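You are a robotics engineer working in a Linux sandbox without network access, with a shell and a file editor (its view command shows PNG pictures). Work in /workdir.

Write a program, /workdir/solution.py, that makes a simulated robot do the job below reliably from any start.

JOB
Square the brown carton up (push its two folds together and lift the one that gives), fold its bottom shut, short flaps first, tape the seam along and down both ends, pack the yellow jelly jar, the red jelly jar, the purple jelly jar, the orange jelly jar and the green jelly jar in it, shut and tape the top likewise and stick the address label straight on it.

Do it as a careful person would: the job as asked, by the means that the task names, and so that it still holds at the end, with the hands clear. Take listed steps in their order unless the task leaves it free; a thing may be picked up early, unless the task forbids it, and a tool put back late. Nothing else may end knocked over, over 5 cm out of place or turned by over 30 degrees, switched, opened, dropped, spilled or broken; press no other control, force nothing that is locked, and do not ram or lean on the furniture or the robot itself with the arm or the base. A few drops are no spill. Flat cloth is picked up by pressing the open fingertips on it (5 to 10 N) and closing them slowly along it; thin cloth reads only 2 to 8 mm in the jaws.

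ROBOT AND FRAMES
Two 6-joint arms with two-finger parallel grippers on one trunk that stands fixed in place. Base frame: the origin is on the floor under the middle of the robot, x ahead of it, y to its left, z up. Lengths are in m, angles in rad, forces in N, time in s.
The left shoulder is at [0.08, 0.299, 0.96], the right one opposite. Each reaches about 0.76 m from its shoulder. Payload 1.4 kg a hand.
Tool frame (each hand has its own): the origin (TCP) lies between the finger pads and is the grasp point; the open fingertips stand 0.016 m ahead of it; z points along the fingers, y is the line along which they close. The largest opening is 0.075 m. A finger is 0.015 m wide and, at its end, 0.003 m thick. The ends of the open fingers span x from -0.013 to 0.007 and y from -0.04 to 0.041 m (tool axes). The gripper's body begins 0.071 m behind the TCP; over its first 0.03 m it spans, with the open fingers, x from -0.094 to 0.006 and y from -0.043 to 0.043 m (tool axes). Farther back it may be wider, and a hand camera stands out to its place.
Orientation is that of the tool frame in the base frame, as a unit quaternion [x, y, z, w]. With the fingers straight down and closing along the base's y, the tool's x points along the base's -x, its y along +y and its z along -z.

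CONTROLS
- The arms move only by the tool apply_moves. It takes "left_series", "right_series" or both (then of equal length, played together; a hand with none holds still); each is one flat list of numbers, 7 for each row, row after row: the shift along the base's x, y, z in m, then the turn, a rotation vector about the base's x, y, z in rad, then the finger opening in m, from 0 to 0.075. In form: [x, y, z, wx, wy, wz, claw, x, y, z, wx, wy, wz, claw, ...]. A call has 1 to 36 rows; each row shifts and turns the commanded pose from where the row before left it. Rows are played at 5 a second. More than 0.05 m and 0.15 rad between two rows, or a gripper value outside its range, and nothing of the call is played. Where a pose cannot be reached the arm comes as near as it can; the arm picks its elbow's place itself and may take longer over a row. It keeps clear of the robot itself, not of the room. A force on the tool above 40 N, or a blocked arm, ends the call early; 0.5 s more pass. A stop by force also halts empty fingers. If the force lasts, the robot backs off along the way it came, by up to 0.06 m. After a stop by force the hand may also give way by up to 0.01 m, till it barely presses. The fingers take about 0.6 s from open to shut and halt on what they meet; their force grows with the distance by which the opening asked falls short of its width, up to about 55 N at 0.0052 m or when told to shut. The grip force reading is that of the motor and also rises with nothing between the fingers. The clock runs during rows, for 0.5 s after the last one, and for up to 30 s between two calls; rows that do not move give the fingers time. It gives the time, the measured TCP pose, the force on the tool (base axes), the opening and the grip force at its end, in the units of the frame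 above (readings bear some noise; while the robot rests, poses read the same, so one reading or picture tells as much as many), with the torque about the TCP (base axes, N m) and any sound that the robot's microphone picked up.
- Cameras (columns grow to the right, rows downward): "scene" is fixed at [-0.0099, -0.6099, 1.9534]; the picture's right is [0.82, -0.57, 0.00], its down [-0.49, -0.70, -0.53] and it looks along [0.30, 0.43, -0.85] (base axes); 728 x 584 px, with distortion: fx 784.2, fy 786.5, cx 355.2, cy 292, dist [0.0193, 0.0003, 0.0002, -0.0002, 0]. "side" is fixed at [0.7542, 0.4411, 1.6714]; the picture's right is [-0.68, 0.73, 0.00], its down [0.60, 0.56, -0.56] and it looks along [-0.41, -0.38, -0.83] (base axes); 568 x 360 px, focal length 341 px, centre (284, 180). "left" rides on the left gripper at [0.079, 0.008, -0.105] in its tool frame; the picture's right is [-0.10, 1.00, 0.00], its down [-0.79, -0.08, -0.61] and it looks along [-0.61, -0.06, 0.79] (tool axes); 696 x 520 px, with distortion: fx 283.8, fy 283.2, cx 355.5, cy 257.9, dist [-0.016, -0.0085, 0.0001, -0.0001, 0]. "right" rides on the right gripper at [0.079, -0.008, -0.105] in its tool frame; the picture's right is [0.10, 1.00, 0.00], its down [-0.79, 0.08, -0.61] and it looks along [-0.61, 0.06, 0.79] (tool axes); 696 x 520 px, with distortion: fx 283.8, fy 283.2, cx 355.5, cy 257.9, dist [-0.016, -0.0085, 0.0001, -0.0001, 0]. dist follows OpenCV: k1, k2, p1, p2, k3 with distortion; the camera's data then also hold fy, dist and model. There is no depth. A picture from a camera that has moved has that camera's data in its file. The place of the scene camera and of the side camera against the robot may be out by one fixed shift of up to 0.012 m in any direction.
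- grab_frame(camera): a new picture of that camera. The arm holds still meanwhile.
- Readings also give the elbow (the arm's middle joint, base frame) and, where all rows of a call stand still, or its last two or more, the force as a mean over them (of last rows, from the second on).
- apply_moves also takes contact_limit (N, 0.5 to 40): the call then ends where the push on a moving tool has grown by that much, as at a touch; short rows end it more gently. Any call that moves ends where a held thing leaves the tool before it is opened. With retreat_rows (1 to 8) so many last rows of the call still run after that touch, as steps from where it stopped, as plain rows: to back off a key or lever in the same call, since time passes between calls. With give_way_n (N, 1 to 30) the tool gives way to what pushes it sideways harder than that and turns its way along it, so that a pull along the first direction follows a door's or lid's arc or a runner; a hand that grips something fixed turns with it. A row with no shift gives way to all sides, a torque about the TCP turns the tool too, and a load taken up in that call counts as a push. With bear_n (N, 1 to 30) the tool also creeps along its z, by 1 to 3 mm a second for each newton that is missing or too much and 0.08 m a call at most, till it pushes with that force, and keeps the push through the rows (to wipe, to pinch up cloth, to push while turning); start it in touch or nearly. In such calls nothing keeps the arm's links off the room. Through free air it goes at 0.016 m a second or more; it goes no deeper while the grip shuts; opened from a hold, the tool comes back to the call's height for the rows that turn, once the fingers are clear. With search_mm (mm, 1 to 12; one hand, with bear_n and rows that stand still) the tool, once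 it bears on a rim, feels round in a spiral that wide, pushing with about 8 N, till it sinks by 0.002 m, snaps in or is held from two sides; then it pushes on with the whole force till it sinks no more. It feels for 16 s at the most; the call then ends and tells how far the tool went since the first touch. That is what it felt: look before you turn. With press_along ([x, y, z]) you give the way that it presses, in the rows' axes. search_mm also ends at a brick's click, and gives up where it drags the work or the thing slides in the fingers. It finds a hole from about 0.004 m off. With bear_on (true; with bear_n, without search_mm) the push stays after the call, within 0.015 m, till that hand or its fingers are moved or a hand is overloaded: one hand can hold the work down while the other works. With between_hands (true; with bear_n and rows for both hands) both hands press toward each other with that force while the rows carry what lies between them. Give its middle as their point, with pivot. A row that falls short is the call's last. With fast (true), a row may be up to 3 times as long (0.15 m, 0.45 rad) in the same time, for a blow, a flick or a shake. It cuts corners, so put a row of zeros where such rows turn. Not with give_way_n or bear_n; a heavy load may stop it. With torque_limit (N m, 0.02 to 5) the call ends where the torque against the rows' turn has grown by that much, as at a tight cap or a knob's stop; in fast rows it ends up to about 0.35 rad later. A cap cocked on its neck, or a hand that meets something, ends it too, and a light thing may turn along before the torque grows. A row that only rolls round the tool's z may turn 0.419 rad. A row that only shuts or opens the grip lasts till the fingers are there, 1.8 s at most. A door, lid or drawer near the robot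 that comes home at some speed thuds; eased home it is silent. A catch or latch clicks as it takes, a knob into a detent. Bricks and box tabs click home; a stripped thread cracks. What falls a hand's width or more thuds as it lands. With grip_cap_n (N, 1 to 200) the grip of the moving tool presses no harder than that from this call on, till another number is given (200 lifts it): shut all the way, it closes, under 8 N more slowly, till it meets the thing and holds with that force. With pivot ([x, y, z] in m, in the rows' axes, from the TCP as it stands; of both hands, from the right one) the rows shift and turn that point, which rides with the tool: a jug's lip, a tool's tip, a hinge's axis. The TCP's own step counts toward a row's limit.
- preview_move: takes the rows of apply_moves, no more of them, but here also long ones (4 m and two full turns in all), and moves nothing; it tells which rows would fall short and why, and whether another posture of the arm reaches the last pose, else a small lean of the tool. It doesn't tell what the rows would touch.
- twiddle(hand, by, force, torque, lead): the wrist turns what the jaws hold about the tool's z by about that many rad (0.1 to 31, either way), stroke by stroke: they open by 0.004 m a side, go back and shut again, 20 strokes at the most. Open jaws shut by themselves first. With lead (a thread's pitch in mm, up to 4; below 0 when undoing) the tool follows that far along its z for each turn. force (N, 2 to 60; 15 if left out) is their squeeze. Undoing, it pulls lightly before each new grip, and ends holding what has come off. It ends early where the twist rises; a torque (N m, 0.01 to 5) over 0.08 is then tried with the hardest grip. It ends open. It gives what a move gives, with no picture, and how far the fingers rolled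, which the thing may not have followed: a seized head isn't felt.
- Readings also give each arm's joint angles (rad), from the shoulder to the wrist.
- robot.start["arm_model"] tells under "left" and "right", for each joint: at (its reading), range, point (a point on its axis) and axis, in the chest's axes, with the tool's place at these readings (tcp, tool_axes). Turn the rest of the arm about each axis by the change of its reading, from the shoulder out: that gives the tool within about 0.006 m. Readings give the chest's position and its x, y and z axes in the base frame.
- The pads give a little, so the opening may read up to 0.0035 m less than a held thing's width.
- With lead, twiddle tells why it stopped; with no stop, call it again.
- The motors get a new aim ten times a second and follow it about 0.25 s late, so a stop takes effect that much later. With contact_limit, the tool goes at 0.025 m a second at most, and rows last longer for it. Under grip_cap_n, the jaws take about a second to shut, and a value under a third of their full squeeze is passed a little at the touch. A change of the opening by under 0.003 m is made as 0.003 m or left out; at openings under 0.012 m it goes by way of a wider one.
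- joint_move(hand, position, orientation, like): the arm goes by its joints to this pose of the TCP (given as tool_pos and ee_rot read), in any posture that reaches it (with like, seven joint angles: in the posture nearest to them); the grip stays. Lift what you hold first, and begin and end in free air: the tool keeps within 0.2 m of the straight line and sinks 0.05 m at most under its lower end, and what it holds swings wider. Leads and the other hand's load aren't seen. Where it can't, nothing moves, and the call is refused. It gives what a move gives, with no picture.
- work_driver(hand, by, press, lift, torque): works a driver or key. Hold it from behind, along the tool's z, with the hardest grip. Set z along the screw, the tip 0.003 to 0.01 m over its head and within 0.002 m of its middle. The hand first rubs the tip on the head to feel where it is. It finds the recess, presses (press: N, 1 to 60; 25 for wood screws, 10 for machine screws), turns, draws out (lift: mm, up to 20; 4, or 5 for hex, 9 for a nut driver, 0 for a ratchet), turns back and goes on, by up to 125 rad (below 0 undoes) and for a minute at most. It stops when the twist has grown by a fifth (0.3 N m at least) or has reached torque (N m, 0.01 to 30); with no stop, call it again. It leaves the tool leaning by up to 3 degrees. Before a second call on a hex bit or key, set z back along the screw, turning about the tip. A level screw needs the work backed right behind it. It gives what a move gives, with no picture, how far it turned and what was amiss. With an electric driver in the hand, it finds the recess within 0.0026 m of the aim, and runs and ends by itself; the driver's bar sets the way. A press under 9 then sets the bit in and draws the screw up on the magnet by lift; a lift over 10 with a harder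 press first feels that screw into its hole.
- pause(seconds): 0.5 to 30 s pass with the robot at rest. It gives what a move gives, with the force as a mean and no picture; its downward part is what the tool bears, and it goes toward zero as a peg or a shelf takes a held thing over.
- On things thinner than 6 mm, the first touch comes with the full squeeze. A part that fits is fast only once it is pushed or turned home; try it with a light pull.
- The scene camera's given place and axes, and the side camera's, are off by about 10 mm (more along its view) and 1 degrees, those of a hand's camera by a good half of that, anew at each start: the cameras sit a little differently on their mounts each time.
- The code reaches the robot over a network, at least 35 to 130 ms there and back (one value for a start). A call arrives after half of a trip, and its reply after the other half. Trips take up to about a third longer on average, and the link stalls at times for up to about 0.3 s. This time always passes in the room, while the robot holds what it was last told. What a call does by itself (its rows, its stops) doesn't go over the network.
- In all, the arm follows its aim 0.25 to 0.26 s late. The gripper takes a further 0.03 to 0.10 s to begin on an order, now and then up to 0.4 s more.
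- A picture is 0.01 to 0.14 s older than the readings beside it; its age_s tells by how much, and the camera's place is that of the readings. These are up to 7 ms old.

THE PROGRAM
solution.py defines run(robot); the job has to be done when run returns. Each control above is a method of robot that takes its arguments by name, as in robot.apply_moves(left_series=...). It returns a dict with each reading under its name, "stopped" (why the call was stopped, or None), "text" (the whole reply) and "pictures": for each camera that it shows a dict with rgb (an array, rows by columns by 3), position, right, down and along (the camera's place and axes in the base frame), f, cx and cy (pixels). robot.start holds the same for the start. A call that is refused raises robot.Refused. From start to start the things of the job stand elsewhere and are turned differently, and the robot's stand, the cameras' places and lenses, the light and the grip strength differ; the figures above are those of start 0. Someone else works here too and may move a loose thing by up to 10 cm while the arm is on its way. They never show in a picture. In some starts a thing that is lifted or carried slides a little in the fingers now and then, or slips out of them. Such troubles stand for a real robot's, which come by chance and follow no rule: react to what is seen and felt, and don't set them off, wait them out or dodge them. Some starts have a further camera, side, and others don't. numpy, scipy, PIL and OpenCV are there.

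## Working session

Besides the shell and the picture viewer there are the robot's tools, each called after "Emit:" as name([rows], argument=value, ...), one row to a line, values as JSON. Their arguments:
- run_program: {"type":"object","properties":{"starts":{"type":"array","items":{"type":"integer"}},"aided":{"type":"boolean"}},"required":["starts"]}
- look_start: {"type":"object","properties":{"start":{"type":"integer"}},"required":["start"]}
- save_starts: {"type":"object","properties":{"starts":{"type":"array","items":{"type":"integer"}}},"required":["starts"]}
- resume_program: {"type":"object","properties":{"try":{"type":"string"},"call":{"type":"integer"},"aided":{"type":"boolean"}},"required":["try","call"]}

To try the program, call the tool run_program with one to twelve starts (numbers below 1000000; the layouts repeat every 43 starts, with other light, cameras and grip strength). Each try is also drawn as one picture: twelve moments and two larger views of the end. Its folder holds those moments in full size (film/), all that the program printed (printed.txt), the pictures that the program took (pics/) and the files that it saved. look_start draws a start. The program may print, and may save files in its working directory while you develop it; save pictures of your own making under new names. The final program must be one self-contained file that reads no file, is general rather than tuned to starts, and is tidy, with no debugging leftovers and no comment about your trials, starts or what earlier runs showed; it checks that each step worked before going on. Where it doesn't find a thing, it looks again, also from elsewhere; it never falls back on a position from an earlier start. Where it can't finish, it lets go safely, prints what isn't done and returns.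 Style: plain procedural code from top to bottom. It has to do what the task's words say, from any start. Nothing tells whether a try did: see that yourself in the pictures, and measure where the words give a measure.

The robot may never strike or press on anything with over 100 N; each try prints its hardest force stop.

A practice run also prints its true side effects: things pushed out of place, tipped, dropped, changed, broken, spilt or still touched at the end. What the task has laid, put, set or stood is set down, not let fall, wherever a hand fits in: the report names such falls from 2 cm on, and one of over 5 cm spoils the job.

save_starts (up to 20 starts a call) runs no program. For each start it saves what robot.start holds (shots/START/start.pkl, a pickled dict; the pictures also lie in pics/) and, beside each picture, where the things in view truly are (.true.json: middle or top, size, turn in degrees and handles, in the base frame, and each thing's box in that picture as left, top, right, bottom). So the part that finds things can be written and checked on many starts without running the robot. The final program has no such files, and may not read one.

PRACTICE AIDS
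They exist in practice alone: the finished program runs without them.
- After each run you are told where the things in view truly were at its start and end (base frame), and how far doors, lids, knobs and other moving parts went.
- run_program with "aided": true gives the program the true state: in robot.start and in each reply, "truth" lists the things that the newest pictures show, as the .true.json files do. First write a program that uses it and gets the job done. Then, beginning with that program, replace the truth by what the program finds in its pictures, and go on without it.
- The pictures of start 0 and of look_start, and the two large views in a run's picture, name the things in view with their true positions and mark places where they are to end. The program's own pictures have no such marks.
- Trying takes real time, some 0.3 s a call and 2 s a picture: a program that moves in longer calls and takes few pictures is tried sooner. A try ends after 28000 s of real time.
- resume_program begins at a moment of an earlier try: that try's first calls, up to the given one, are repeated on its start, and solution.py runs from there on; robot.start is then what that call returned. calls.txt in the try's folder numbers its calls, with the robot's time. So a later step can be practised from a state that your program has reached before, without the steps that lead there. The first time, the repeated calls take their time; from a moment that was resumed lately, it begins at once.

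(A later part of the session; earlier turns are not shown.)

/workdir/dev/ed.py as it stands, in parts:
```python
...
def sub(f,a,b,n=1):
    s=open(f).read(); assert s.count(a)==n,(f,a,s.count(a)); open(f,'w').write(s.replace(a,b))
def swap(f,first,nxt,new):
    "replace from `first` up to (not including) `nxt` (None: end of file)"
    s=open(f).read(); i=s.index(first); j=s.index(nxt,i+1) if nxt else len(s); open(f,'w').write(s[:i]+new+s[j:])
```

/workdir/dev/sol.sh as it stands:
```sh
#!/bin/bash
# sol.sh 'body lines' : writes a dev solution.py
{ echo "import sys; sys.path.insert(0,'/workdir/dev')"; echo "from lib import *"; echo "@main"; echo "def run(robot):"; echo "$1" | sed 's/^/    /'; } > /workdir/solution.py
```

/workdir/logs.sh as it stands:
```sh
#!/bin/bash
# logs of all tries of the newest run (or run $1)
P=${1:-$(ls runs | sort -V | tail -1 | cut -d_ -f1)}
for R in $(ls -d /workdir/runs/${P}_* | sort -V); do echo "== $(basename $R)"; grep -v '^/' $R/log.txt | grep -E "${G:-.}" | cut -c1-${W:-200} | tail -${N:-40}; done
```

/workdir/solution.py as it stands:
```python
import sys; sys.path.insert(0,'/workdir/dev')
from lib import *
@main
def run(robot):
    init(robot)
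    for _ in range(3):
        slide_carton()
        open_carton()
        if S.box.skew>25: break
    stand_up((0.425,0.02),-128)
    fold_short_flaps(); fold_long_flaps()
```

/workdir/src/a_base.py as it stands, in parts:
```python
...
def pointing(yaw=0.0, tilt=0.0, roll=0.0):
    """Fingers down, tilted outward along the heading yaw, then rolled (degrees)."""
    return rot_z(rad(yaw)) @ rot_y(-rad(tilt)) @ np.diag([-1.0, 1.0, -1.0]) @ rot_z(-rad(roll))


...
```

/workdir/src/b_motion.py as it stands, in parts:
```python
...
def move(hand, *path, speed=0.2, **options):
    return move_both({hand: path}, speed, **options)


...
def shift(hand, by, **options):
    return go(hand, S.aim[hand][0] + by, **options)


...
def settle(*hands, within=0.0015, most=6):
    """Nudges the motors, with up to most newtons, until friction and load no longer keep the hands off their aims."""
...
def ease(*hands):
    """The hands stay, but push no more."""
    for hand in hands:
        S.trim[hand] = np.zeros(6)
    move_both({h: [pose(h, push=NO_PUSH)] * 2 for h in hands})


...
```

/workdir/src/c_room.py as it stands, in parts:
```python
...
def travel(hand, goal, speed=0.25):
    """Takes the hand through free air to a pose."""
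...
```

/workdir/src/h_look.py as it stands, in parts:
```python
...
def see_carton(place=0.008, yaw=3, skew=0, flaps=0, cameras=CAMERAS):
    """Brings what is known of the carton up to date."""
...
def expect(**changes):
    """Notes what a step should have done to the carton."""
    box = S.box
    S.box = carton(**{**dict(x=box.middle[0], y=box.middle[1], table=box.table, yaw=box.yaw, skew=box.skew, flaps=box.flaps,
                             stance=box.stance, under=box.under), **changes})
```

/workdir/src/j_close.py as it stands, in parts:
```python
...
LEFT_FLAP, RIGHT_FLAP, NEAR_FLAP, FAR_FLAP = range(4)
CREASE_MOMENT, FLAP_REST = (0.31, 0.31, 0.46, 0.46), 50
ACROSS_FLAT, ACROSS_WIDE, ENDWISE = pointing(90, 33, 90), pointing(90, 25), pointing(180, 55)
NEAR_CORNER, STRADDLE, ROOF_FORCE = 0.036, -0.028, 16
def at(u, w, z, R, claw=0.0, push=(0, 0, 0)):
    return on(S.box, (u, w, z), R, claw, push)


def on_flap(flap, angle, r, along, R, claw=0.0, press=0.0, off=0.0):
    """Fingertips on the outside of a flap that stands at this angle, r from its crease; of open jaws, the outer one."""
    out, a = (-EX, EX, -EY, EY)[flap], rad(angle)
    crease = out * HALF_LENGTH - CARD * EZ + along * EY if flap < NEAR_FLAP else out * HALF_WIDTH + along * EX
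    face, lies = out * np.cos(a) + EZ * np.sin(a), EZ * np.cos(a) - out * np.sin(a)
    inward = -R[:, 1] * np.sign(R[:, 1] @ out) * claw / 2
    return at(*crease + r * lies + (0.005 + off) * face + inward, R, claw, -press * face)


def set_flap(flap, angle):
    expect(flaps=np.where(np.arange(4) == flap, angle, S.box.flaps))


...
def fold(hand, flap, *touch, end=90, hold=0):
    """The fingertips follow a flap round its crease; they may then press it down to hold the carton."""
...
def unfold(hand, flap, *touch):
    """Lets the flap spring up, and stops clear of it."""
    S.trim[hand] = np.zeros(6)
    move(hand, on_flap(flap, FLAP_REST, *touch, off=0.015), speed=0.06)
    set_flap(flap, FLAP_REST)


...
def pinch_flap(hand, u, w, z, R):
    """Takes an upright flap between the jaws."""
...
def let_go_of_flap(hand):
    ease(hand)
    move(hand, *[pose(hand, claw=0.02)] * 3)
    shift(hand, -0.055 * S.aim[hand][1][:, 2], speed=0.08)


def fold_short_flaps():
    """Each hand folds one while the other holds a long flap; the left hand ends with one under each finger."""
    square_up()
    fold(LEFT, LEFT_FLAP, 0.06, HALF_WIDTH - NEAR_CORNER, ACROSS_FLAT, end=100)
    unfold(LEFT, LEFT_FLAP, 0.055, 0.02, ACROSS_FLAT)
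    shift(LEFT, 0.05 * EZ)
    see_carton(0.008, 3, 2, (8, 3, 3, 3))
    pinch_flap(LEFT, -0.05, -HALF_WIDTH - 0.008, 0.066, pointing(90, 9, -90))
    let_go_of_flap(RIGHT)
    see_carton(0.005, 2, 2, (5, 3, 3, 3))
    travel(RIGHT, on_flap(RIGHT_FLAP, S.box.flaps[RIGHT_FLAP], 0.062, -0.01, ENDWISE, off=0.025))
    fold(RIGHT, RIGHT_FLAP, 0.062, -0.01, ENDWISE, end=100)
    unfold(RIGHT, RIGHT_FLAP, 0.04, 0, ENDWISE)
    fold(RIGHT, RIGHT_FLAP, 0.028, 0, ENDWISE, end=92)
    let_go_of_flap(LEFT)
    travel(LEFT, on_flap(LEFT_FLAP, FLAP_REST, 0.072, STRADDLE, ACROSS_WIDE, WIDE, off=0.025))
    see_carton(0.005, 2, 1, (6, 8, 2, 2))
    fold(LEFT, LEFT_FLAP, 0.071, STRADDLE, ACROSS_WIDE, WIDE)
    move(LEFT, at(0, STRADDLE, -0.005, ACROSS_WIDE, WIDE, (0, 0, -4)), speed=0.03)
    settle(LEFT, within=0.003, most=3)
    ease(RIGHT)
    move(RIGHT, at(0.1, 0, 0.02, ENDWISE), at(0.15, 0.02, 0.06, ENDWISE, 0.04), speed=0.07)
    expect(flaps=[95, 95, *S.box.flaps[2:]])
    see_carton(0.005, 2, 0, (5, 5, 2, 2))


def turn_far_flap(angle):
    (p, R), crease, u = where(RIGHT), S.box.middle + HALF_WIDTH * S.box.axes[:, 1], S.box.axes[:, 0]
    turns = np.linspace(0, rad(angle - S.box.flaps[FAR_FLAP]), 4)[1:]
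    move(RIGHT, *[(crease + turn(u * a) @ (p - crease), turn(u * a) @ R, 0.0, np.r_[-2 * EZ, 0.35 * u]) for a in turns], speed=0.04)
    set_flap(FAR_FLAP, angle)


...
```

```bash
cd /workdir && cat src/e_see.py src/f_find.py
```

```text
# ---------------------------------------------------------------- seeing

def project(view, points):
    """Pixels of points, and which of them the picture shows beside the arms."""
    local = (points - view["place"]) @ view["axes"]
    xy = local[..., :2] / np.maximum(local[..., 2:], 0.02)
    K, dist = lens(view)
    r2 = np.minimum((xy * xy).sum(-1, keepdims=True), 3)
    pixels = xy * (1 + dist[0] * r2 + dist[1] * r2 * r2) * (K[0, 0], K[1, 1]) + K[:2, 2]
    index = np.clip(pixels + 0.5, 0, np.array(view["free"].shape[::-1]) - 1).astype(int)
    return pixels, view["free"][index[..., 1], index[..., 0]] & (local[..., 2] > 0.03)


def free_pixels(view):
    """Where neither the arms nor the picture's border are in the way."""
    free = np.zeros(view["rgb"].shape[:2], np.uint8)
    free[4:-4, 4:-4] = 1
    around = np.vstack([np.eye(3), -np.eye(3), CORNERS / np.sqrt(3)])
    outlines = [project(dict(view, free=free), ball[:3] + around * (ball[3] * 1.1 + 0.002))[0] for ball in view["arms"]
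                if (ball[:3] - view["place"]) @ view["axes"][:, 2] > ball[3] + 0.02]
    if view["hand"] in HANDS:
        errors = S.errors[view["hand"]]
        tool = dict(view, place=view["mount"][0] + errors[6:9], axes=turn(errors[9:]) @ view["mount"][1], free=free)
        inner, outer = view["claw"] / 2 - 0.003, view["claw"] / 2 + 0.004
        finger = np.array([(0.009, inner, 0.017), (0.009, outer + 0.002, 0.017), (-0.012, inner, 0.017), (-0.09, inner, -0.04),
                           (-0.09, outer + 0.03, -0.04), (0.01, outer + 0.032, -0.038), (0.01, inner, -0.05), (0.01, outer + 0.03, -0.055)])
        palm = np.array([(x, y, z) for x in (-0.094, 0.01) for y in (-0.055, 0.055) for z in (-0.04, -0.085)])
        outlines += [project(tool, part)[0] for part in (finger, finger * (1, -1, 1), palm)]
    for outline in outlines:
        cv2.fillConvexPoly(free, cv2.convexHull(outline.astype(np.int32)), 0)
    return free > 0


def sample(image, pixels):
    flat = pixels.reshape(-1, pixels.shape[-2], 2).astype(np.float32)
    return cv2.remap(image, flat, None, cv2.INTER_LINEAR).reshape(pixels.shape[:-1] + image.shape[2:])


def grid(low, high, z, step):
    x, y = np.meshgrid(np.arange(low[0], high[0], step), np.arange(low[1], high[1], step), indexing="ij")
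    return np.stack([x, y, np.full_like(x, z)], -1)


def consensus(views, points, images):
    """For each point the median of the images over the views that show it; zero where none does."""
    layers, count = [], 0
    for view, image in zip(views, images):
        pixels, shown = project(view, points)
        layers.append(np.where(shown[..., None], sample(np.atleast_3d(image), pixels).reshape(*shown.shape, -1), np.inf).astype(np.float32))
        count = count + shown[None, ..., None]
    layers = np.sort(layers, axis=0)
    middle = np.take_along_axis(layers, np.maximum(count - 1, 0) // 2, 0) + np.take_along_axis(layers, count // 2, 0)
    return np.where(count > 0, middle / 2, 0)[0]


# An outline is a set of points on edges, the edges' directions, and boxes that can hide them.

CORNERS = np.array([(a, b, c) for a in (-1, 1) for b in (-1, 1) for c in (-1, 1)], float)
ALONG_EDGE = np.array([-0.75, -0.45, -0.15, 0.15, 0.45, 0.75])
EDGE_POINTS = np.array([np.roll([t, a, b], k) for k in range(3) for a in (-1, 1) for b in (-1, 1) for t in ALONG_EDGE])
EDGE_WAYS = np.repeat(np.eye(3), 4 * len(ALONG_EDGE), axis=0)


def box_edges(boxes, sides=2):
    count = 4 * len(ALONG_EDGE) * sides
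    return (np.vstack([m + (EDGE_POINTS[:count] * half) @ A.T for m, A, half in boxes]),
            np.vstack([EDGE_WAYS[:count] @ A.T for _, A, _ in boxes]))


def circle(middle, radius, count=24):
    a = np.linspace(0, 2 * np.pi, count, endpoint=False)
    return middle + radius * np.column_stack([np.cos(a), np.sin(a), 0 * a]), np.column_stack([-np.sin(a), np.cos(a), 0 * a])


def drum(middle, radius, half_height):
    """Boxes that fill an upright cylinder."""
    return [(middle, rot_z(a), vec(0.92 * radius, 0.38 * radius, half_height)) for a in np.arange(4) * np.pi / 4]


def outline_at(p, R, edges, boxes):
    return np.vstack([e[0] for e in edges]) @ R.T + p, np.vstack([e[1] for e in edges]) @ R.T, boxes_at(p, R, boxes)


def boxes_at(p, R, boxes):
    return [(p + R @ middle, R @ axes, half) for middle, axes, half in boxes]


def hidden(points, eye, boxes):
    out = np.zeros(len(points), bool)
    for middle, axes, half in boxes:
        start, way = (points - middle) @ axes, (eye - points) @ axes + 1e-9
        a, b = (0.0003 - half - start) / way, (half - 0.0003 - start) / way
        out |= np.maximum(np.minimum(a, b).max(1), 0) < np.minimum(np.maximum(a, b).min(1), 1)
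    return out


def across_edges(view, outline, reach):
    """The outline's visible points: which they are, their pixels, the normals there, and how much edge lies along these."""
    points, ways, boxes = outline
    pixels, shown = project(view, points)
    along = project(view, points + 0.001 * ways)[0] - pixels
    length = np.linalg.norm(along, axis=1, keepdims=True)
    keep = np.flatnonzero(shown & (length[:, 0] > 0.15) & ~hidden(points, view["place"], boxes))
    along = along[keep] / length[keep]
    normal = along[:, ::-1] * (1, -1)
    if not len(keep):
        return keep, pixels[keep], normal, np.zeros((0, 2 * reach + 1))
    line = pixels[keep, None] + np.arange(-reach - 1, reach + 2)[:, None] * normal[:, None]
    colours = np.array([sample(view["smooth"], line + t * along[:, None]) for t in (-4, -2, 0, 2, 4)])
    steps = colours[:, :, 2:] - colours[:, :, :-2]
    strength = np.maximum(np.linalg.norm(steps.mean(0), axis=2) - np.linalg.norm(steps.std(0), axis=2), 0)
    index = np.clip(line[:, 1:-1], 0, np.array(view["free"].shape[::-1]) - 1).astype(int)
    return keep, pixels[keep], normal, strength * view["free"][index[..., 1], index[..., 0]]


def support(views, outline, tolerance=1.5):
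    """Which points lie on an edge in the pictures (0 to 1), summed over the views, and in how many they are visible."""
    found, visible = np.zeros((2, len(outline[0])))
    reach = int(2 * tolerance) + 1
    for view in views:
        keep, _, _, strength = across_edges(view, outline, reach + 1)
        found[keep] += (edge_peaks(strength) * np.exp(-0.5 * (np.arange(-reach, reach + 1) / tolerance) ** 2)).max(1, initial=0)
        visible[keep] += 1
    return found, visible


def edge_peaks(strength):
    inner = strength[:, 1:-1]
    return inner ** 2 / (inner ** 2 + 36) * (inner >= np.maximum(strength[:, :-2], strength[:, 2:]))


def agreement(views, outline, tolerance=1.5):
    found, visible = support(views, outline, tolerance)
    return found.sum() / (visible.sum() + 5)


def fit_edges(views, shape, x, spread, scales=(4, 3, 3, 2, 1.5, 1.2)):
    """Tunes the numbers x, each about as far as its spread, till shape(x) lies on the pictures' edges."""
    x0, spread = np.array(x, float), np.array(spread, float)
    z = np.zeros(len(x0))
    for scale in scales:
        outline = shape(x0 + z * spread)
        moved = np.array([shape(x0 + (z + 0.01 * d) * spread)[0] for d in np.eye(len(z))])
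        reach = int(2.5 * scale) + 1
        offsets, slopes, peaks = np.arange(-reach, reach + 1), [], []
        for view in views:
            keep, pixels, normal, strength = across_edges(view, outline, reach + 1)
            slopes.append(np.einsum("kni,ni->nk", project(view, moved[:, keep])[0] - pixels, normal) / 0.01)
            peaks.append(edge_peaks(strength))
        slopes, peaks, change = np.vstack(slopes), np.vstack(peaks), np.zeros(len(z))
        for _ in range(4):
            weight = peaks * np.exp(-0.5 * ((offsets - (slopes @ change)[:, None]) / scale) ** 2)
            weight /= (weight.sum(1, keepdims=True) + 0.25) * (scale + 2) ** 2
            change = np.linalg.solve(slopes.T @ (slopes * weight.sum(1, keepdims=True)) + np.eye(len(z)), slopes.T @ (weight @ offsets) - z)
        z += change
    return x0 + z * spread, agreement(views, shape(x0 + z * spread))


def best_matches(layers, points, pattern, yaws, count):
    """Slides and turns a pattern (for each top-down layer, rows of x, y and weight); gives x, y, yaw and score of its best places."""
    step = points[1, 0, 0] - points[0, 0, 0]
    size = int(max(np.hypot(*rows[:, :2].T).max() for rows in pattern) / step) + 2
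    best, best_yaw = np.full((2, *points.shape[:2]), -1.0)
    for yaw in yaws:
        score = 0
        for layer, rows in zip(layers, pattern):
            kernel = np.zeros((2 * size + 1, 2 * size + 1), np.float32)
            np.add.at(kernel, tuple(np.round(rows[:, :2] @ rot_z(rad(yaw))[:2, :2].T / step).astype(int).T + size), rows[:, 2])
            score = score + cv2.filter2D(layer.astype(np.float32), -1, kernel, borderType=cv2.BORDER_CONSTANT)
        best_yaw[score > best], best = yaw, np.maximum(best, score)
    peaks = np.dstack([points[..., :2], best_yaw, best])[best == ndimage.maximum_filter(best, 7)]
    return peaks[np.argsort(-peaks[:, 3])[:count]]


# ---------------------------------------------------------------- finding the things

TABLE_LOW, TABLE_HIGH = (0.2, -0.8), (0.8, 0.72)
# hue, its tolerance, least and most saturation, least and most brightness
COLOURS = {"yellow": (48, 9, 0.5, 1.2, 0.35, 1.2), "red": (-2, 15, 0.3, 1.2, 0.15, 1.2), "purple": (-62, 48, 0.15, 1.2, 0.08, 0.75),
           "orange": (25, 8, 0.48, 1.2, 0.4, 1.2), "green": (95, 30, 0.2, 1.2, 0.15, 1.2), "brown": (37, 20, 0.14, 0.65, 0.3, 1.2),
           "white": (0, 400, -1, 0.17, 0.55, 1.2), "dark": (0, 400, -1, 1.2, -1, 0.42)}


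def colour_map(view, name):
    hue, tolerance, pale, vivid, dim, bright = COLOURS[name]
    h, s, v = cv2.split(cv2.cvtColor(view["smooth"] / 255, cv2.COLOR_RGB2HSV))
    margins = [(tolerance - abs((h - hue + 180) % 360 - 180)) / 4, (s - pale) / 0.1, (vivid - s) / 0.1, (v - dim) / 0.1, (bright - v) / 0.1]
    return np.clip(0.5 + np.min(margins, axis=0), 0, 1)


def colour_layer(views, points, name):
    """How many of the views that show each point give it that colour, as a share."""
    total, count = 0, 0.3
    for view in views:
        pixels, shown = project(view, points)
        total, count = total + shown * sample(colour_map(view, name), pixels), count + shown
    return total / count


def weighted(points, total):
    return np.column_stack([points[:, :2], np.full(len(points), total / len(points))])


def patch(x0, x1, y0, y1):
    return grid((x0 + 0.001, y0 + 0.001), (x1, y1), 0, 0.002).reshape(-1, 3)


def ring(x, y, inner, outer):
    points = patch(-outer, outer, -outer, outer)
    distance = np.linalg.norm(points, axis=1)
    return points[(distance >= inner) & (distance <= outer)] + (x, y, 0)


def window(near, z):
    return grid(*((TABLE_LOW, TABLE_HIGH) if near is None else (near[:2] - 0.3, near[:2] + 0.3)), z, 0.002)


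# The tape gun's frame: origin in the roller's middle, x away from the handle, y toward the roll, z along the roller.
# A jar's origin is in its foot; the label's is in its middle, with x toward the feeder's back.
GUN, LABEL, JARS = "tape gun", "address label", ("yellow", "red", "purple", "orange", "green")
ROLL, HANDLE = vec(-0.104, 0.056, 0), (vec(-0.227, 0.025, 0), np.eye(3), vec(0.063, 0.009, 0.0145))
JAR_RADIUS, JAR_HEIGHT, LABEL_HALF = 0.025, 0.065, vec(0.057, 0.038, 0)


def kind(height, edges, boxes, layer, patterns, yaws, spread, nudges=()):
    """How a thing lies on the table, its edges and body, and the colours that it shows from above at the layer's height."""
    return SimpleNamespace(height=height, edges=edges, boxes=boxes, layer=layer, patterns=patterns, yaws=yaws, spread=spread, nudges=nudges)


FEEDER_RIM = np.vstack([patch(-0.025, 0.075, 0.042, 0.056), patch(-0.025, 0.075, -0.056, -0.042), patch(0.062, 0.078, -0.042, 0.042)])
KINDS = {name: kind(0, [circle(EZ * JAR_HEIGHT, 0.0234), circle(EZ * 0.0525, 0.0234)], drum(EZ * JAR_HEIGHT / 2, 0.024, JAR_HEIGHT / 2), 0.062,
                    {name: [weighted(ring(0, 0, 0, 0.023), 1), weighted(ring(0, 0, 0.028, 0.038), -0.7)]}, [0], (0.005, 0.005, 0.001, 0.01))
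         for name in JARS}
KINDS[GUN] = kind(0.029, [circle(ROLL + s * 0.025 * EZ, r, n) for s in (-1, 1) for r, n in ((0.053, 36), (0.0366, 24))]
                  + [circle(s * 0.025 * EZ, 0.011, 12) for s in (-1, 1)] + [box_edges([HANDLE], 3)],
                  [HANDLE] + drum(ROLL, 0.053, 0.025) + drum(0 * EZ, 0.011, 0.025), 0.05,
                  {"red": [weighted(ring(*ROLL[:2], 0, 0.034), 0.5), weighted(ring(*ROLL[:2], 0.04, 0.05), -0.4),
                           weighted(patch(-0.28, -0.17, 0.015, 0.033), 0.5), weighted(patch(-0.28, -0.17, -0.01, 0.002), -0.2),
                           weighted(patch(-0.28, -0.17, 0.046, 0.058), -0.2)]}, np.arange(-60, 61, 2), (0.01, 0.01, 0.002, 3),
                  [(ROLL - rot_z(rad(a)) @ ROLL, a) for a in (-8, -4, 4, 8)])
KINDS[LABEL] = kind(0.075, [box_edges([(0 * EZ, np.eye(3), LABEL_HALF)])], [(vec(0.026, 0, -0.039), np.eye(3), vec(0.059, 0.06, 0.036))], 0.075,
                    {"white": [weighted(patch(-0.055, 0.055, -0.036, 0.036), 0.6), weighted(FEEDER_RIM, -0.3)], "dark": [weighted(FEEDER_RIM, 0.4)]},
                    np.arange(-70, 71, 2), (0.01, 0.01, 0.002, 3), [(0.006 * d, 0) for d in (EX, -EX, EY, -EY)])


def thing(name, p, R):
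    return SimpleNamespace(p=p, R=R, boxes=boxes_at(p, R, KINDS[name].boxes))


def thing_outline(name, p, R):
    points, ways, boxes = outline_at(p, R, KINDS[name].edges, KINDS[name].boxes)
    return points, ways, boxes + (S.box.boxes if S.box and S.box.skew > 10 else [])


def find_thing(views, name, near=None):
    """The thing where it stands on the table, or None."""
    sort = KINDS[name]
    points = window(near, S.table + sort.layer)
    layers = [colour_layer(views, points, colour) for colour in sort.patterns]
    others = [box for other, known in S.things.items() if other != name and near is None for box in known.boxes]
    vacant = gaps(np.dstack([points[..., :2], points[..., 2] * 0 + S.table + 0.03, points[..., 2] * 0]), others) > 0.008
    pattern = [np.vstack(rows) for rows in sort.patterns.values()]
    peaks = best_matches([layer * vacant * (points[..., 0] < BACK + 0.05) for layer in layers], points, pattern, sort.yaws, 5)

    def fit(p, yaw, rough):
        x, score = fit_edges(views, lambda v: thing_outline(name, v[:3], rot_z(rad(v[3]))), [*p[:2], S.table + sort.height, yaw], sort.spread)
        return score + 0.5 * min(rough - 0.4, 0), x[:3], x[3], rough

    _, p, yaw, rough = best = max((fit(peak[:2], *peak[2:]) for peak in peaks), key=lambda f: f[0])
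    score, p, yaw, _ = max([best] + [fit(p + rot_z(rad(yaw)) @ by, yaw + a, rough) for by, a in sort.nudges], key=lambda f: f[0])
    note(name, round(score, 2), round(rough, 2))
    return thing(name, p, rot_z(rad(yaw))) if score > 0.45 else None


def carton_outline(box):
    return *box_edges(box.boxes), box.boxes


def numbers(box):
    return vec(*box.middle[:2], box.table, box.yaw, box.skew, *box.flaps)


def remade(box, x):
    return carton(*x[:5], x[5:], box.stance, box.under)


def fit_carton(views, box, spread):
    x, score = fit_edges(views, lambda v: carton_outline(remade(box, v)), numbers(box), spread)
    return remade(box, x), score


def find_flat_carton(views, table, table_spread):
    edges, _, boxes = carton_outline(carton(0, 0, 0, 0, 2, [0] * 4, LYING, 0))
    lines = edges[~hidden(edges, EZ, boxes)]
    pattern = [np.vstack([weighted(lines, 1), weighted(np.vstack([lines + 0.009 * c for c in CORNERS[::2]]), -1)]),
               weighted(patch(-0.185, 0.185, -0.125, 0.125), 0.6)]
    points = window(None, table + 0.009)
    top = consensus(views, points, [v["smooth"] for v in views])
    slope = np.linalg.norm([ndimage.gaussian_filter(top, (0.8, 0.8, 0), order=o) for o in ((1, 0, 0), (0, 1, 0))], axis=(0, 3))
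    layers = [ndimage.gaussian_filter(slope ** 2 / (slope ** 2 + 4), 0.8), colour_layer(views, points, "brown")]
    fits = [fit_carton(views, carton(x, y, table, yaw, 2, [0] * 4, LYING, 0), [0.01, 0.01, table_spread, 2] + [0.1] * 5)
            for x, y, yaw, _ in best_matches(layers, points, pattern, np.arange(-150, -29, 1.5), 3)]
    box, score = max(fits, key=lambda fit: fit[1])
    note("flat", round(score, 2))
    return box if score > 0.45 else None


def place_scene_camera(view):
    """Learns the fixed camera's errors from the edges of the things that the hands' cameras have found."""
    parts = [carton_outline(S.box)] + [thing_outline(name, t.p, t.R) for name, t in S.things.items()]
    points, ways, boxes = np.vstack([p[0] for p in parts]), np.vstack([p[1] for p in parts]), [b for p in parts for b in p[2]]
    shown = ~hidden(points, view["place"], boxes)
    points, ways, middle = points[shown] - view["place"], ways[shown], S.box.middle - view["place"]

    def seen_as(x):
        """x: the camera's shift, then its turn beyond that which keeps it on the carton."""
        Q = turn(x[3:] - np.cross(middle, x[:3]) / (middle @ middle))
        return view["place"] + (points - x[:3]) @ Q, ways @ Q, [], Q

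    trials = [np.r_[0, 0, 0, view["axes"] @ (a, b, 0)] for a in np.arange(-0.04, 0.041, 0.005) for b in np.arange(-0.04, 0.041, 0.005)]
    trials.sort(key=lambda x: -agreement([view], seen_as(x)[:3], 3))
    x, score = max((fit_edges([view], lambda v: seen_as(v)[:3], x, [0.02] * 6, (5, 4, 3, 3, 2, 2, 1.5, 1.2)) for x in trials[:6]), key=lambda fit: fit[1])
    S.errors[SCENE] = np.r_[x[:3], rotvec(seen_as(x)[3])]
    note("scene", round(score, 2), S.errors[SCENE])


def shrunk(view, by):
    smooth, free = (cv2.resize(a.astype(np.float32), None, fx=1 / by, fy=1 / by, interpolation=cv2.INTER_AREA) for a in (view["smooth"], view["free"]))
    return dict(view, smooth=smooth, free=free > 0.99, f=view["f"] / by, fy=view.get("fy", view["f"]) / by,
                cx=(view["cx"] + 0.5) / by - 0.5, cy=(view["cy"] + 0.5) / by - 0.5)


def follow_carton(views, box, place, yaw, skew, flaps):
    """The carton that the pictures show near the expected one, given how far each of its measures may be off."""
    spread = vec(place, place, 0.0015, yaw, skew, *np.broadcast_to(flaps, 4)) + 1e-4
    rough = [shrunk(v, 3) if v["hand"] in HANDS else v for v in views]

    def worth(x, pictures, tolerance):
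        return agreement(pictures, carton_outline(remade(box, x)), tolerance) - 0.002 * (((x - numbers(box)) / spread) ** 2).sum()

    def fit(x, pictures, scales):
        return fit_edges(pictures, lambda v: carton_outline(remade(box, v)), x, np.minimum(spread, [0.01, 0.01, 1, 3, 4, 5, 5, 5, 5]), scales)[0]

    def with_best_flaps(x, pictures):
        for k in 5 + np.flatnonzero(spread[5:] > 2):
            trials = [np.r_[x[:k], a, x[k + 1:]] for a in numbers(box)[k] + np.arange(-2.5 * spread[k], 2.5 * spread[k], 3) if a < 109]
            x = max([x] + trials, key=lambda t: worth(t, pictures, 1.5))
        return x

    starts = numbers(box) + spread * np.random.default_rng(0).normal(size=(int(20 + 6000 * place), 9)) * vec(1, 1, 0, 1, 1, 0, 0, 0, 0)
    starts = sorted([numbers(box), *starts], key=lambda x: -worth(x, rough, 4))[:8]
    starts = sorted((fit(x, rough, (4, 3, 2, 1.5)) for x in starts), key=lambda x: -worth(x, rough, 1.5))[:3]
    fits = [fit(fit(with_best_flaps(x, rough), rough, (2, 1.5)), views, (3, 2, 1.5, 1.2)) for x in starts]
    x = max(fits, key=lambda t: worth(t, views, 1.5))
    return remade(box, x), agreement(views, carton_outline(remade(box, x)))
```

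```bash
cd /workdir && cat dev/ed.py && python3 - <<'E'
import sys; sys.path.insert(0,'dev')
from ed import *
swap('src/j_close.py','def fold_short_flaps():','def turn_far_flap','''def bend_left_flap():
    """The right hand holds the far flap meanwhile."""
    fold(LEFT, LEFT_FLAP, 0.06, HALF_WIDTH - NEAR_CORNER, ACROSS_FLAT, end=100)
    unfold(LEFT, LEFT_FLAP, 0.055, 0.02, ACROSS_FLAT)
    shift(LEFT, 0.05 * EZ)
    see_carton(0.008, 3, 2, (8, 3, 3, 3))


def change_holding_hand():
    pinch_flap(LEFT, -0.05, -HALF_WIDTH - 0.008, 0.066, pointing(90, 9, -90))
    let_go_of_flap(RIGHT)
    see_carton(0.005, 2, 2, (5, 3, 3, 3))


def fold_right_flap():
    """The left hand holds the near flap meanwhile; the right one ends holding the flap down close to its crease."""
    touch = 0.062, NEAR_CORNER - HALF_WIDTH, ENDWISE
    travel(RIGHT, on_flap(RIGHT_FLAP, S.box.flaps[RIGHT_FLAP], *touch, off=0.025))
    fold(RIGHT, RIGHT_FLAP, *touch, end=100)
    unfold(RIGHT, RIGHT_FLAP, 0.04, -0.02, ENDWISE)
    fold(RIGHT, RIGHT_FLAP, 0.03, -0.015, ENDWISE, end=92)


def straddle_short_flaps():
    """The left hand folds its flap and ends with one short flap under each finger."""
    let_go_of_flap(LEFT)
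    travel(LEFT, on_flap(LEFT_FLAP, FLAP_REST, 0.072, STRADDLE, ACROSS_WIDE, WIDE, off=0.025))
    see_carton(0.005, 2, 1, (6, 8, 2, 2))
    fold(LEFT, LEFT_FLAP, 0.071, STRADDLE, ACROSS_WIDE, WIDE)
    move(LEFT, at(0, STRADDLE, -0.005, ACROSS_WIDE, WIDE, (0, 0, -4)), speed=0.03)
    settle(LEFT, within=0.003, most=3)
    ease(RIGHT)
    move(RIGHT, at(0.1, 0, 0.02, ENDWISE), at(0.15, 0.02, 0.06, ENDWISE, 0.04), speed=0.07)
    expect(flaps=[95, 95, *S.box.flaps[2:]])
    see_carton(0.005, 2, 0, (5, 5, 2, 2))


''')
sub('src/j_close.py','pointing(90, 25), pointing(180, 55)','pointing(90, 25), pointing(192, 55)')
E
dev/sol.sh "init(robot,'109_start0',69); fold_right_flap(); straddle_short_flaps(); fold_long_flaps()" && python3 dev/dry.py
```

```text
import os; os.chdir('/workdir')
def sub(f,a,b,n=1):
    s=open(f).read(); assert s.count(a)==n,(f,a,s.count(a)); open(f,'w').write(s.replace(a,b))
def swap(f,first,nxt,new):
    "replace from `first` up to (not including) `nxt` (None: end of file)"
    s=open(f).read(); i=s.index(first); j=s.index(nxt,i+1) if nxt else len(s); open(f,'w').write(s[:i]+new+s[j:])
end 69 101
travel.r[r0.15 ] travel.l[r0.15 ] let_go_of_flap.r[r0.10 ]
```

Emit:
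resume_program(try="runs/109_start0", call=69, aided=true)

```text
start 0: the program ran to its end; ended at 136 s after 4 calls; force stops 0; side effects: pc carton right bottom is still touched; pc carton front bottom is still touched; picture: runs/110_start0/film.png
truly, at the start (base frame, m): brown carton middle [0.471, 0.103, 0.742], turned -99.0 degrees; jelly jar middle [0.396, 0.29, 0.772], turned 55.0 degrees; brown carton inside top [0.427, 0.11, 0.818], turned -99.0 degrees; jelly jar middle [0.346, 0.448, 0.772], turned -96.0 degrees; jelly jar middle [0.46, 0.433, 0.772], turned 130.0 degrees; jelly jar middle [0.391, -0.45, 0.772], turned 171.0 degrees; jelly jar middle [0.492, -0.428, 0.772], turned 122.0 degrees; address label middle [0.542, 0.301, 0.815], turned -89.0 degrees; brown carton left bottom flap middle [0.393, 0.151, 0.748], turned to 0.0 degrees (shut 90.0, open 0.0); brown carton front bottom flap middle [0.383, 0.117, 0.742], turned to 0.0 degrees (shut 90.0, open 0.0); brown carton left wall middle [0.477, 0.138, 0.748], turned to 2.0 degrees (shut 90.0, open 0.0); label feeder middle [0.568, 0.302, 0.777], turned -89.0 degrees; red tape gun middle [0.499, -0.254, 0.769], turned 5.0 degrees; brown carton left top flap middle [0.561, 0.124, 0.748], turned to 0.0 degrees (shut 90.0, open 0.0); parcel twine middle [0.61, -0.44, 0.778], turned -90.0 degrees; brown carton front top flap middle [0.559, 0.089, 0.742], turned to 0.0 degrees (shut 90.0, open 0.0)
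truly, at the end (base frame, m): brown carton middle [0.377, 0.075, 0.866], turned -129.0 degrees; jelly jar middle [0.396, 0.29, 0.772], turned 55.0 degrees; brown carton inside top [0.436, 0.028, 0.913], turned -129.0 degrees; jelly jar middle [0.346, 0.448, 0.772], turned -96.0 degrees; jelly jar middle [0.46, 0.433, 0.772], turned 130.0 degrees; jelly jar middle [0.391, -0.45, 0.772], turned 171.0 degrees; jelly jar middle [0.492, -0.428, 0.772], turned 122.0 degrees; address label middle [0.542, 0.301, 0.815], turned -89.0 degrees; brown carton right bottom flap middle [0.377, -0.039, 0.952], turned to 14.7 degrees (shut 90.0, open 0.0); brown carton front bottom flap middle [0.372, 0.079, 0.955], turned to -6.8 degrees (shut 90.0, open 0.0); brown carton right wall middle [0.374, -0.049, 0.868], turned to 100.1 degrees (shut 90.0, open 0.0); brown carton left bottom flap middle [0.499, 0.101, 0.941], turned to 47.9 degrees (shut 90.0, open 0.0); brown carton right top flap middle [0.376, -0.05, 0.784], turned to 1.2 degrees (shut 90.0, open 0.0); brown carton left wall middle [0.514, 0.125, 0.868], turned to 100.1 degrees (shut 90.0, open 0.0); brown carton back bottom flap middle [0.514, -0.001, 0.959], turned to -8.3 degrees (shut 90.0, open 0.0); brown carton back wall middle [0.511, 0.001, 0.87], turned to 79.9 degrees (shut 90.0, open 0.0)
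truly, parts that move: brown carton left bottom flap turns from 90 (shut) to 0 (open) degrees: 0 at the start, 0 to 94 on the way, 47.9 at the end; brown carton front bottom flap turns from 90 (shut) to 0 (open) degrees: 0 at the start, -8.8 to 0.2 on the way, -6.8 at the end; brown carton left wall turns from 90 (shut) to 0 (open) degrees: 2 at the start, 2 to 108.4 on the way, 100.1 at the end; brown carton left top flap turns from 90 (shut) to 0 (open) degrees: 0 at the start, -1.3 to 0 on the way, -1.3 at the end; brown carton front top flap turns from 90 (shut) to 0 (open) degrees: 0 at the start, -0.4 to 0 on the way, -0.4 at the end; brown carton back bottom flap turns from 90 (shut) to 0 (open) degrees: 0 at the start, -12.8 to 1.5 on the way, -8.3 at the end; brown carton right bottom flap turns from 90 (shut) to 0 (open) degrees: -0 at the start, -1.6 to 16.4 on the way, 14.7 at the end; brown carton right wall turns from 90 (shut) to 0 (open) degrees: 2 at the start, 2 to 108.4 on the way, 100.1 at the end
```

```bash
cd /workdir && ./logs.sh && python3 dev/post.py - 70 100
```

```text
== 110_start0
FAIL Trouble('a flap did not fold') fold:43 < fold_right_flap:110 < run:5 < run:103
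end 73 136
70 travel L[-56 -82 48] e[0 -1 -2] r1 F[1 -1 0] o3 R[139 -35 60] e[0 4 1] r1 F[-2 2 2] o0 | err[-3 0 2] y-0.2 t89 bb-3 fb-8 lb48 rw80
71 fold R[113 -39 57] e[2 0 -2] r0 F[1 0 -1] o0 | err[-3 0 2] y-0.2 t89 bb-3 fb-8 lb48 rw80
72 fold L[-55 -81 48] e[1 0 -1] r1 F[-3 1 0] o3 R[92 -41 47] e[5 -2 -7] r2 F[5 1 1] o0 | err[-5 0 2] y-0.2 t89 bb-3 fb-8 lb48 rb16 rw85
73 fold L[-55 -83 48] e[1 -2 -2] r1 F[-4 0 4] o3 R[91 -34 11] e[26 5 -29] r8 F[8 2 4] o0 | err[-2 2 2] y-0.2 t88 bb-8 fb-7 lb48 rb15 rw100
```

```bash
cd /workdir && ls runs | tail -12 | tr '\n' ' '; for r in runs/108*; do echo $r; tail -n +4 $r/solution.py; python3 dev/post.py $(basename $r) 40 140 | grep -E " fold " | cut -c1-190; done; echo;  python3 dev/post.py 109_start0 48 53 | cut -c1-170
```

```text
103_start9 104_start2 105_start0 105_start17 106_start0 106_start17 107_start0 107_start17 108_start0 109_start0 109_start17 110_start0 runs/108_start0
def run(robot):
    init(robot,'107_start0',46)
    fold_short_flaps(); fold_long_flaps()
49 fold L[-133 42 58] e[-25 3 1] r4 F[-6 4 3] o0 R[14 68 51] e[-1 -1 6] r1 F[0 3 2] o3 | err[81 -19 4] y-0.6 t89 fb-3 lb9 rw55
50 fold L[-92 38 48] e[-4 -1 -4] r1 F[-6 2 4] o0 R[14 68 50] e[-1 -1 5] r1 F[5 1 1] o3 | err[23 6 3] y-0.6 t90 fb-4 lb31 rw79
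51 fold L[-74 38 38] e[-5 -1 -3] r1 F[-5 3 4] o0 R[14 68 49] e[-1 -1 5] r1 F[4 0 1] o3 | err[13 7 3] y-0.6 t90 fb-4 lb48 rw83
52 fold L[-63 39 24] e[-7 0 1] r1 F[-4 4 7] o0 R[15 68 49] e[-1 -1 4] r1 F[5 -1 0] o3 | err[8 8 3] y-0.6 t90 fb-4 lb64 rw86
53 fold L[-55 39 3] e[-5 0 2] r1 F[-1 0 5] o0 | err[3 9 3] y-0.6 t90 lb83 rw87
56 fold L[-86 2 26] e[-6 2 2] r1 F[-2 4 2] o0 | err[4 9 4] y-0.6 t90 lb47 rw86
57 fold L[-80 0 17] e[-4 0 -1] r0 F[-2 2 5] o0 | err[3 10 4] y-0.6 t90 lb63 rw86
58 fold L[-75 0 9] e[-4 0 0] r1 F[-2 5 8] o0 R[15 67 48] e[0 -2 4] r1 F[1 0 1] o3 | err[3 10 4] y-0.6 t90 fb-2 lb73 rw87
59 fold L[-74 0 4] e[-5 0 4] r1 F[-1 1 10] o0 R[15 66 49] e[0 -3 5] r1 F[-1 2 3] o3 | err[3 10 4] y-0.6 t90 fb-2 lb81 rw87
60 fold L[-75 0 -7] e[-4 0 3] r1 F[1 1 6] o0 R[14 66 50] e[-1 -3 5] r1 F[-2 2 3] o3 | err[2 10 4] y-0.6 t90 lb96 rw87
61 fold L[-63 -36 -48] e[7 -36 -39] r10 F[1 2 4] o0 R[15 64 49] e[0 -5 4] r1 F[-1 1 2] o3 | err[3 13 4] y-0.6 t90 ft3 lb134
74 fold R[117 0 54] e[3 0 -5] r1 F[4 -1 -3] o0 | err[-1 3 4] y1.8 t90 fb-3 lb134 rb2 rw86
75 fold L[-48 -23 -50] e[17 -35 -40] r10 F[-5 0 9] o0 R[93 0 51] e[2 0 -5] r0 F[7 1 1] o0 | err[-1 0 4] y1.8 t90 lb125 rb16 rw93
76 fold R[76 0 36] e[6 0 -8] r2 F[4 0 3] o0 | err[-1 0 4] y1.8 t90 bb-4 lb125 rb36 rw93
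77 fold R[60 0 19] e[5 0 -6] r1 F[4 0 4] o0 | err[-1 0 4] y1.8 t90 bb-4 lb125 rb67 rw93
78 fold L[-50 -23 -50] e[15 -35 -41] r10 F[0 0 9] o0 R[53 0 -6] e[5 0 -8] r2 F[-2 1 4] o0 | err[-1 0 4] y0.8 t90 bb-4 lb125 rb99 rw92
80 fold R[89 0 18] e[0 0 2] r0 F[1 0 0] o0 | err[-1 0 4] y0.8 t90 lb125 rb49 rw92
81 fold L[-50 -24 -51] e[15 -36 -41] r10 F[-2 2 10] o0 R[90 -1 10] e[3 -1 -4] r1 F[2 -1 3] o0 | err[-1 0 4] y0.8 t90 lb125 rb51 rw92
82 fold R[87 0 5] e[3 0 -4] r1 F[3 -1 6] o0 | err[-1 0 4] y0.8 t90 lb125 rb74 rw92
83 fold R[86 0 -1] e[3 0 -5] r1 F[1 0 10] o0 | err[-1 0 4] y0.8 t90 lb125 rb92 rw92
84 fold L[-50 -25 -51] e[15 -37 -42] r10 F[0 0 7] o0 R[86 -1 -8] e[4 -1 -7] r2 F[-3 1 9] o0 | err[0 1 4] y0.8 t90 lb125 rb115 rw92
85 fold R[86 -1 -12] e[4 -1 -11] r2 F[-4 0 10] o0 | err[0 1 4] y0.8 t90 lb125 rb126 rw92
92 fold L[-19 -28 42] e[-2 0 -2] r0 F[-1 4 2] o75 | err[10 -2 -2] y2.8 t90 bb-4 lb112 rb128 rw87
93 fold L[-10 -32 33] e[2 -4 -3] r1 F[0 4 1] o75 | err[10 -2 -2] y2.8 t90 bb-4 lb112 rb127 rw87
94 fold L[-3 -35 20] e[3 -7 -5] r2 F[-1 -1 2] o75 | err[10 -2 -2] y2.8 t90 bb-4 lb112 rb127 rw87
95 fold L[-6 -30 13] e[-4 -2 0] r1 F[-1 2 7] o75 R[83 0 -12] e[1 0 -11] r0 F[0 -1 9] o0 | err[12 -3 -1] y2.8 t90 bb-4 lb112 rb126 rw87
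96 fold L[-12 -29 6] e[0 -1 -1] r0 F[0 1 0] o75 R[75 2 -4] e[3 0 -4] r1 F[0 -1 2] o0 | err[10 -2 4] y2.8 t90 bb-4 lb99 rb100 rw87 STOP
112 fold L[0 -82 59] e[0 -3 0] r0 F[0 -4 -2] o0 | err[1 -1 4] y1.0 t90 bb44 lb84 rb89 rw87
113 fold L[-1 -61 58] e[-1 -4 0] r0 F[-1 -8 4] o0 | err[1 -2 4] y3.0 t90 bb45 fb14 lb85 rb88 rw88
114 fold L[0 -42 41] e[0 -5 -5] r1 F[0 -6 5] o0 | err[-1 -3 4] y3.0 t90 bb45 fb38 lb87 rb87 rw89
115 fold L[1 -26 24] e[1 -5 -4] r1 F[1 -5 6] o0 | err[0 -3 4] y3.0 t90 bb45 fb64 lb88 rb88 rw89
116 fold L[2 -21 2] e[2 -6 -3] r2 F[-1 -1 8] o0 | err[0 -3 4] y3.0 t90 bb45 fb90 lb90 rb90 rw89
117 fold L[4 -22 1] e[4 -7 -4] r2 F[0 2 15] o0 | err[0 -3 4] y3.0 t90 bb45 fb90 lb90 rb90 rw89
132 fold R[69 51 51] e[-1 2 -2] r0 F[-1 1 1] o0 | err[-2 -1 2] y-0.3 t90 bb31 fb90 ft-3 lb90 rb90 rw88
133 fold L[0 -19 1] e[2 4 -5] r1 F[3 -6 17] o0 R[73 38 40] e[3 0 -5] r1 F[-2 4 3] o0 | err[-2 -4 2] y-0.3 t90 bb51 fb90 ft-5 lb90 rb90 rw88
134 fold R[73 29 26] e[3 1 -7] r1 F[0 3 4] o0 | err[-2 -4 2] y-0.3 t90 bb67 fb90 ft-6 lb90 rb90 rw88
135 fold L[0 -18 2] e[2 5 -5] r1 F[2 -3 15] o0 R[81 18 7] e[11 -2 -13] r4 F[-1 0 6] o0 | err[-2 -5 2] y-0.3 t90 bb89 fb90 lb90 rb90 rw88
136 fold R[73 17 4] e[3 0 -1] r1 F[0 -1 9] o0 | err[-2 -5 2] y-0.3 t90 bb90 fb90 lb90 rb90 rw88
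137 fold R[74 17 4] e[4 0 -1] r1 F[0 -1 14] o0 | err[-2 -5 2] y-0.3 t90 bb90 fb90 lb90 rb90 rw88

48 square_up L[-126 41 58] e[-7 1 0] r1 F[-4 1 1] o0 R[15 73 46] e[1 -2 4] r1 F[2 1 3] o3 | err[60 -12 5] y-0.5 t90 lb10 rw65
49 fold L[-129 41 59] e[-15 2 3] r2 F[-3 2 1] o0 | err[59 -12 5] y-0.5 t90 lb8 rw65
50 fold L[-89 37 50] e[1 -2 -3] r1 F[-5 2 2] o0 R[15 73 47] e[1 -2 5] r1 F[2 1 5] o3 | err[17 0 5] y-0.5 t90 fb-2 lb32 rw82
51 fold L[-68 37 36] e[-1 -2 -3] r1 F[-4 3 6] o0 | err[11 1 5] y-0.5 t90 fb-3 lb53 rw84
52 fold L[-56 37 16] e[-2 -2 -1] r1 F[-3 2 5] o0 | err[5 2 5] y-0.5 t90 fb-3 lb72 rw87
53 fold L[-54 37 -8] e[-4 -2 1] r1 F[-1 2 5] o0 | err[3 3 5] y-0.5 t90 lb94 rw87
```

```bash
cd /workdir && python3 - <<'E'
import sys; sys.path.insert(0,'dev')
from ed import *
f='src/j_close.py'
s=open(f).read()
if 'def endwise' not in s:
    sub(f,'''    out, a = (-EX, EX, -EY, EY)[flap], rad(angle)
''','''    out, a, R = (-EX, EX, -EY, EY)[flap], rad(angle), R(angle) if callable(R) else R
''')
    sub(f,'''def set_flap(''','''def endwise(angle):
    """The right hand's axes on its flap: flatter than the flap's normal, so that the soft wrist gives way toward the flap's edge."""
    return pointing(188, np.interp(angle, (15, 100), (82, 55)))


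def set_flap(''')
    sub(f,'touch = 0.062, NEAR_CORNER - HALF_WIDTH, ENDWISE','touch = 0.062, NEAR_CORNER - HALF_WIDTH, endwise')
    sub(f,'pointing(192, 55)','pointing(188, 55)')
E
dev/sol.sh "init(robot,'109_start0',69); fold_right_flap(); straddle_short_flaps(); fold_long_flaps()" && python3 dev/dry.py
```

```text
end 69 102
travel.r[r0.15 ] travel.l[r0.15 ] let_go_of_flap.r[r0.10 ]
```

Emit:
resume_program(try="runs/109_start0", call=69, aided=true)

```text
start 0: the program ran to its end; ended at 216 s after 59 calls; force stops 0; side effects: pc carton left bottom is still touched; picture: runs/111_start0/film.png
truly, at the start (base frame, m): brown carton middle [0.471, 0.103, 0.742], turned -99.0 degrees; jelly jar middle [0.396, 0.29, 0.772], turned 55.0 degrees; brown carton inside top [0.427, 0.11, 0.818], turned -99.0 degrees; jelly jar middle [0.346, 0.448, 0.772], turned -96.0 degrees; jelly jar middle [0.46, 0.433, 0.772], turned 130.0 degrees; jelly jar middle [0.391, -0.45, 0.772], turned 171.0 degrees; jelly jar middle [0.492, -0.428, 0.772], turned 122.0 degrees; address label middle [0.542, 0.301, 0.815], turned -89.0 degrees; brown carton left bottom flap middle [0.393, 0.151, 0.748], turned to 0.0 degrees (shut 90.0, open 0.0); brown carton front bottom flap middle [0.383, 0.117, 0.742], turned to 0.0 degrees (shut 90.0, open 0.0); brown carton left wall middle [0.477, 0.138, 0.748], turned to 2.0 degrees (shut 90.0, open 0.0); label feeder middle [0.568, 0.302, 0.777], turned -89.0 degrees; red tape gun middle [0.499, -0.254, 0.769], turned 5.0 degrees; brown carton left top flap middle [0.561, 0.124, 0.748], turned to 0.0 degrees (shut 90.0, open 0.0); parcel twine middle [0.61, -0.44, 0.778], turned -90.0 degrees; brown carton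 front top flap middle [0.559, 0.089, 0.742], turned to 0.0 degrees (shut 90.0, open 0.0)
truly, at the end (base frame, m): brown carton middle [0.377, 0.116, 0.853], turned -135.0 degrees; jelly jar middle [0.396, 0.29, 0.772], turned 55.0 degrees; brown carton inside top [0.414, 0.08, 0.925], turned -135.0 degrees; jelly jar middle [0.346, 0.448, 0.772], turned -96.0 degrees; jelly jar middle [0.46, 0.433, 0.772], turned 130.0 degrees; jelly jar middle [0.391, -0.45, 0.772], turned 171.0 degrees; jelly jar middle [0.492, -0.428, 0.772], turned 122.0 degrees; address label middle [0.542, 0.301, 0.815], turned -89.0 degrees; brown carton right bottom flap middle [0.359, 0.025, 0.929], turned to 87.9 degrees (shut 90.0, open 0.0); brown carton right wall middle [0.345, -0.015, 0.885], turned to 87.4 degrees (shut 90.0, open 0.0); brown carton front bottom flap middle [0.35, 0.142, 0.934], turned to -1.4 degrees (shut 90.0, open 0.0); brown carton front top flap middle [0.405, 0.089, 0.774], turned to 4.9 degrees (shut 90.0, open 0.0); brown carton back wall middle [0.472, 0.013, 0.916], turned to 92.6 degrees (shut 90.0, open 0.0); brown carton left bottom flap middle [0.463, 0.13, 0.923], turned to 96.6 degrees (shut 90.0, open 0.0); brown carton right top flap middle [0.37, -0.04, 0.807], turned to -0.8 degrees (shut 90.0, open 0.0); brown carton back bottom flap middle [0.439, 0.045, 0.991], turned to 17.1 degrees (shut 90.0, open 0.0)
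truly, parts that move: brown carton left bottom flap turns from 90 (shut) to 0 (open) degrees: 0 at the start, 0 to 96.6 on the way, 96.6 at the end; brown carton front bottom flap turns from 90 (shut) to 0 (open) degrees: 0 at the start, -8.4 to 0.9 on the way, -1.4 at the end; brown carton left wall turns from 90 (shut) to 0 (open) degrees: 2 at the start, 2 to 91.1 on the way, 87.2 at the end; brown carton left top flap turns from 90 (shut) to 0 (open) degrees: 0 at the start, 0 to 0 on the way, 0 at the end; brown carton front top flap turns from 90 (shut) to 0 (open) degrees: 0 at the start, -0.4 to 12.6 on the way, 4.9 at the end; brown carton back bottom flap turns from 90 (shut) to 0 (open) degrees: -3.1 at the start, -4.7 to 39.6 on the way, 17.1 at the end; brown carton right bottom flap turns from 90 (shut) to 0 (open) degrees: -1.4 at the start, -1.4 to 100.7 on the way, 87.9 at the end; brown carton back wall turns from 90 (shut) to 0 (open) degrees: 100.3 at the start, 88.9 to 100.3 on the way, 92.6 at the end
```

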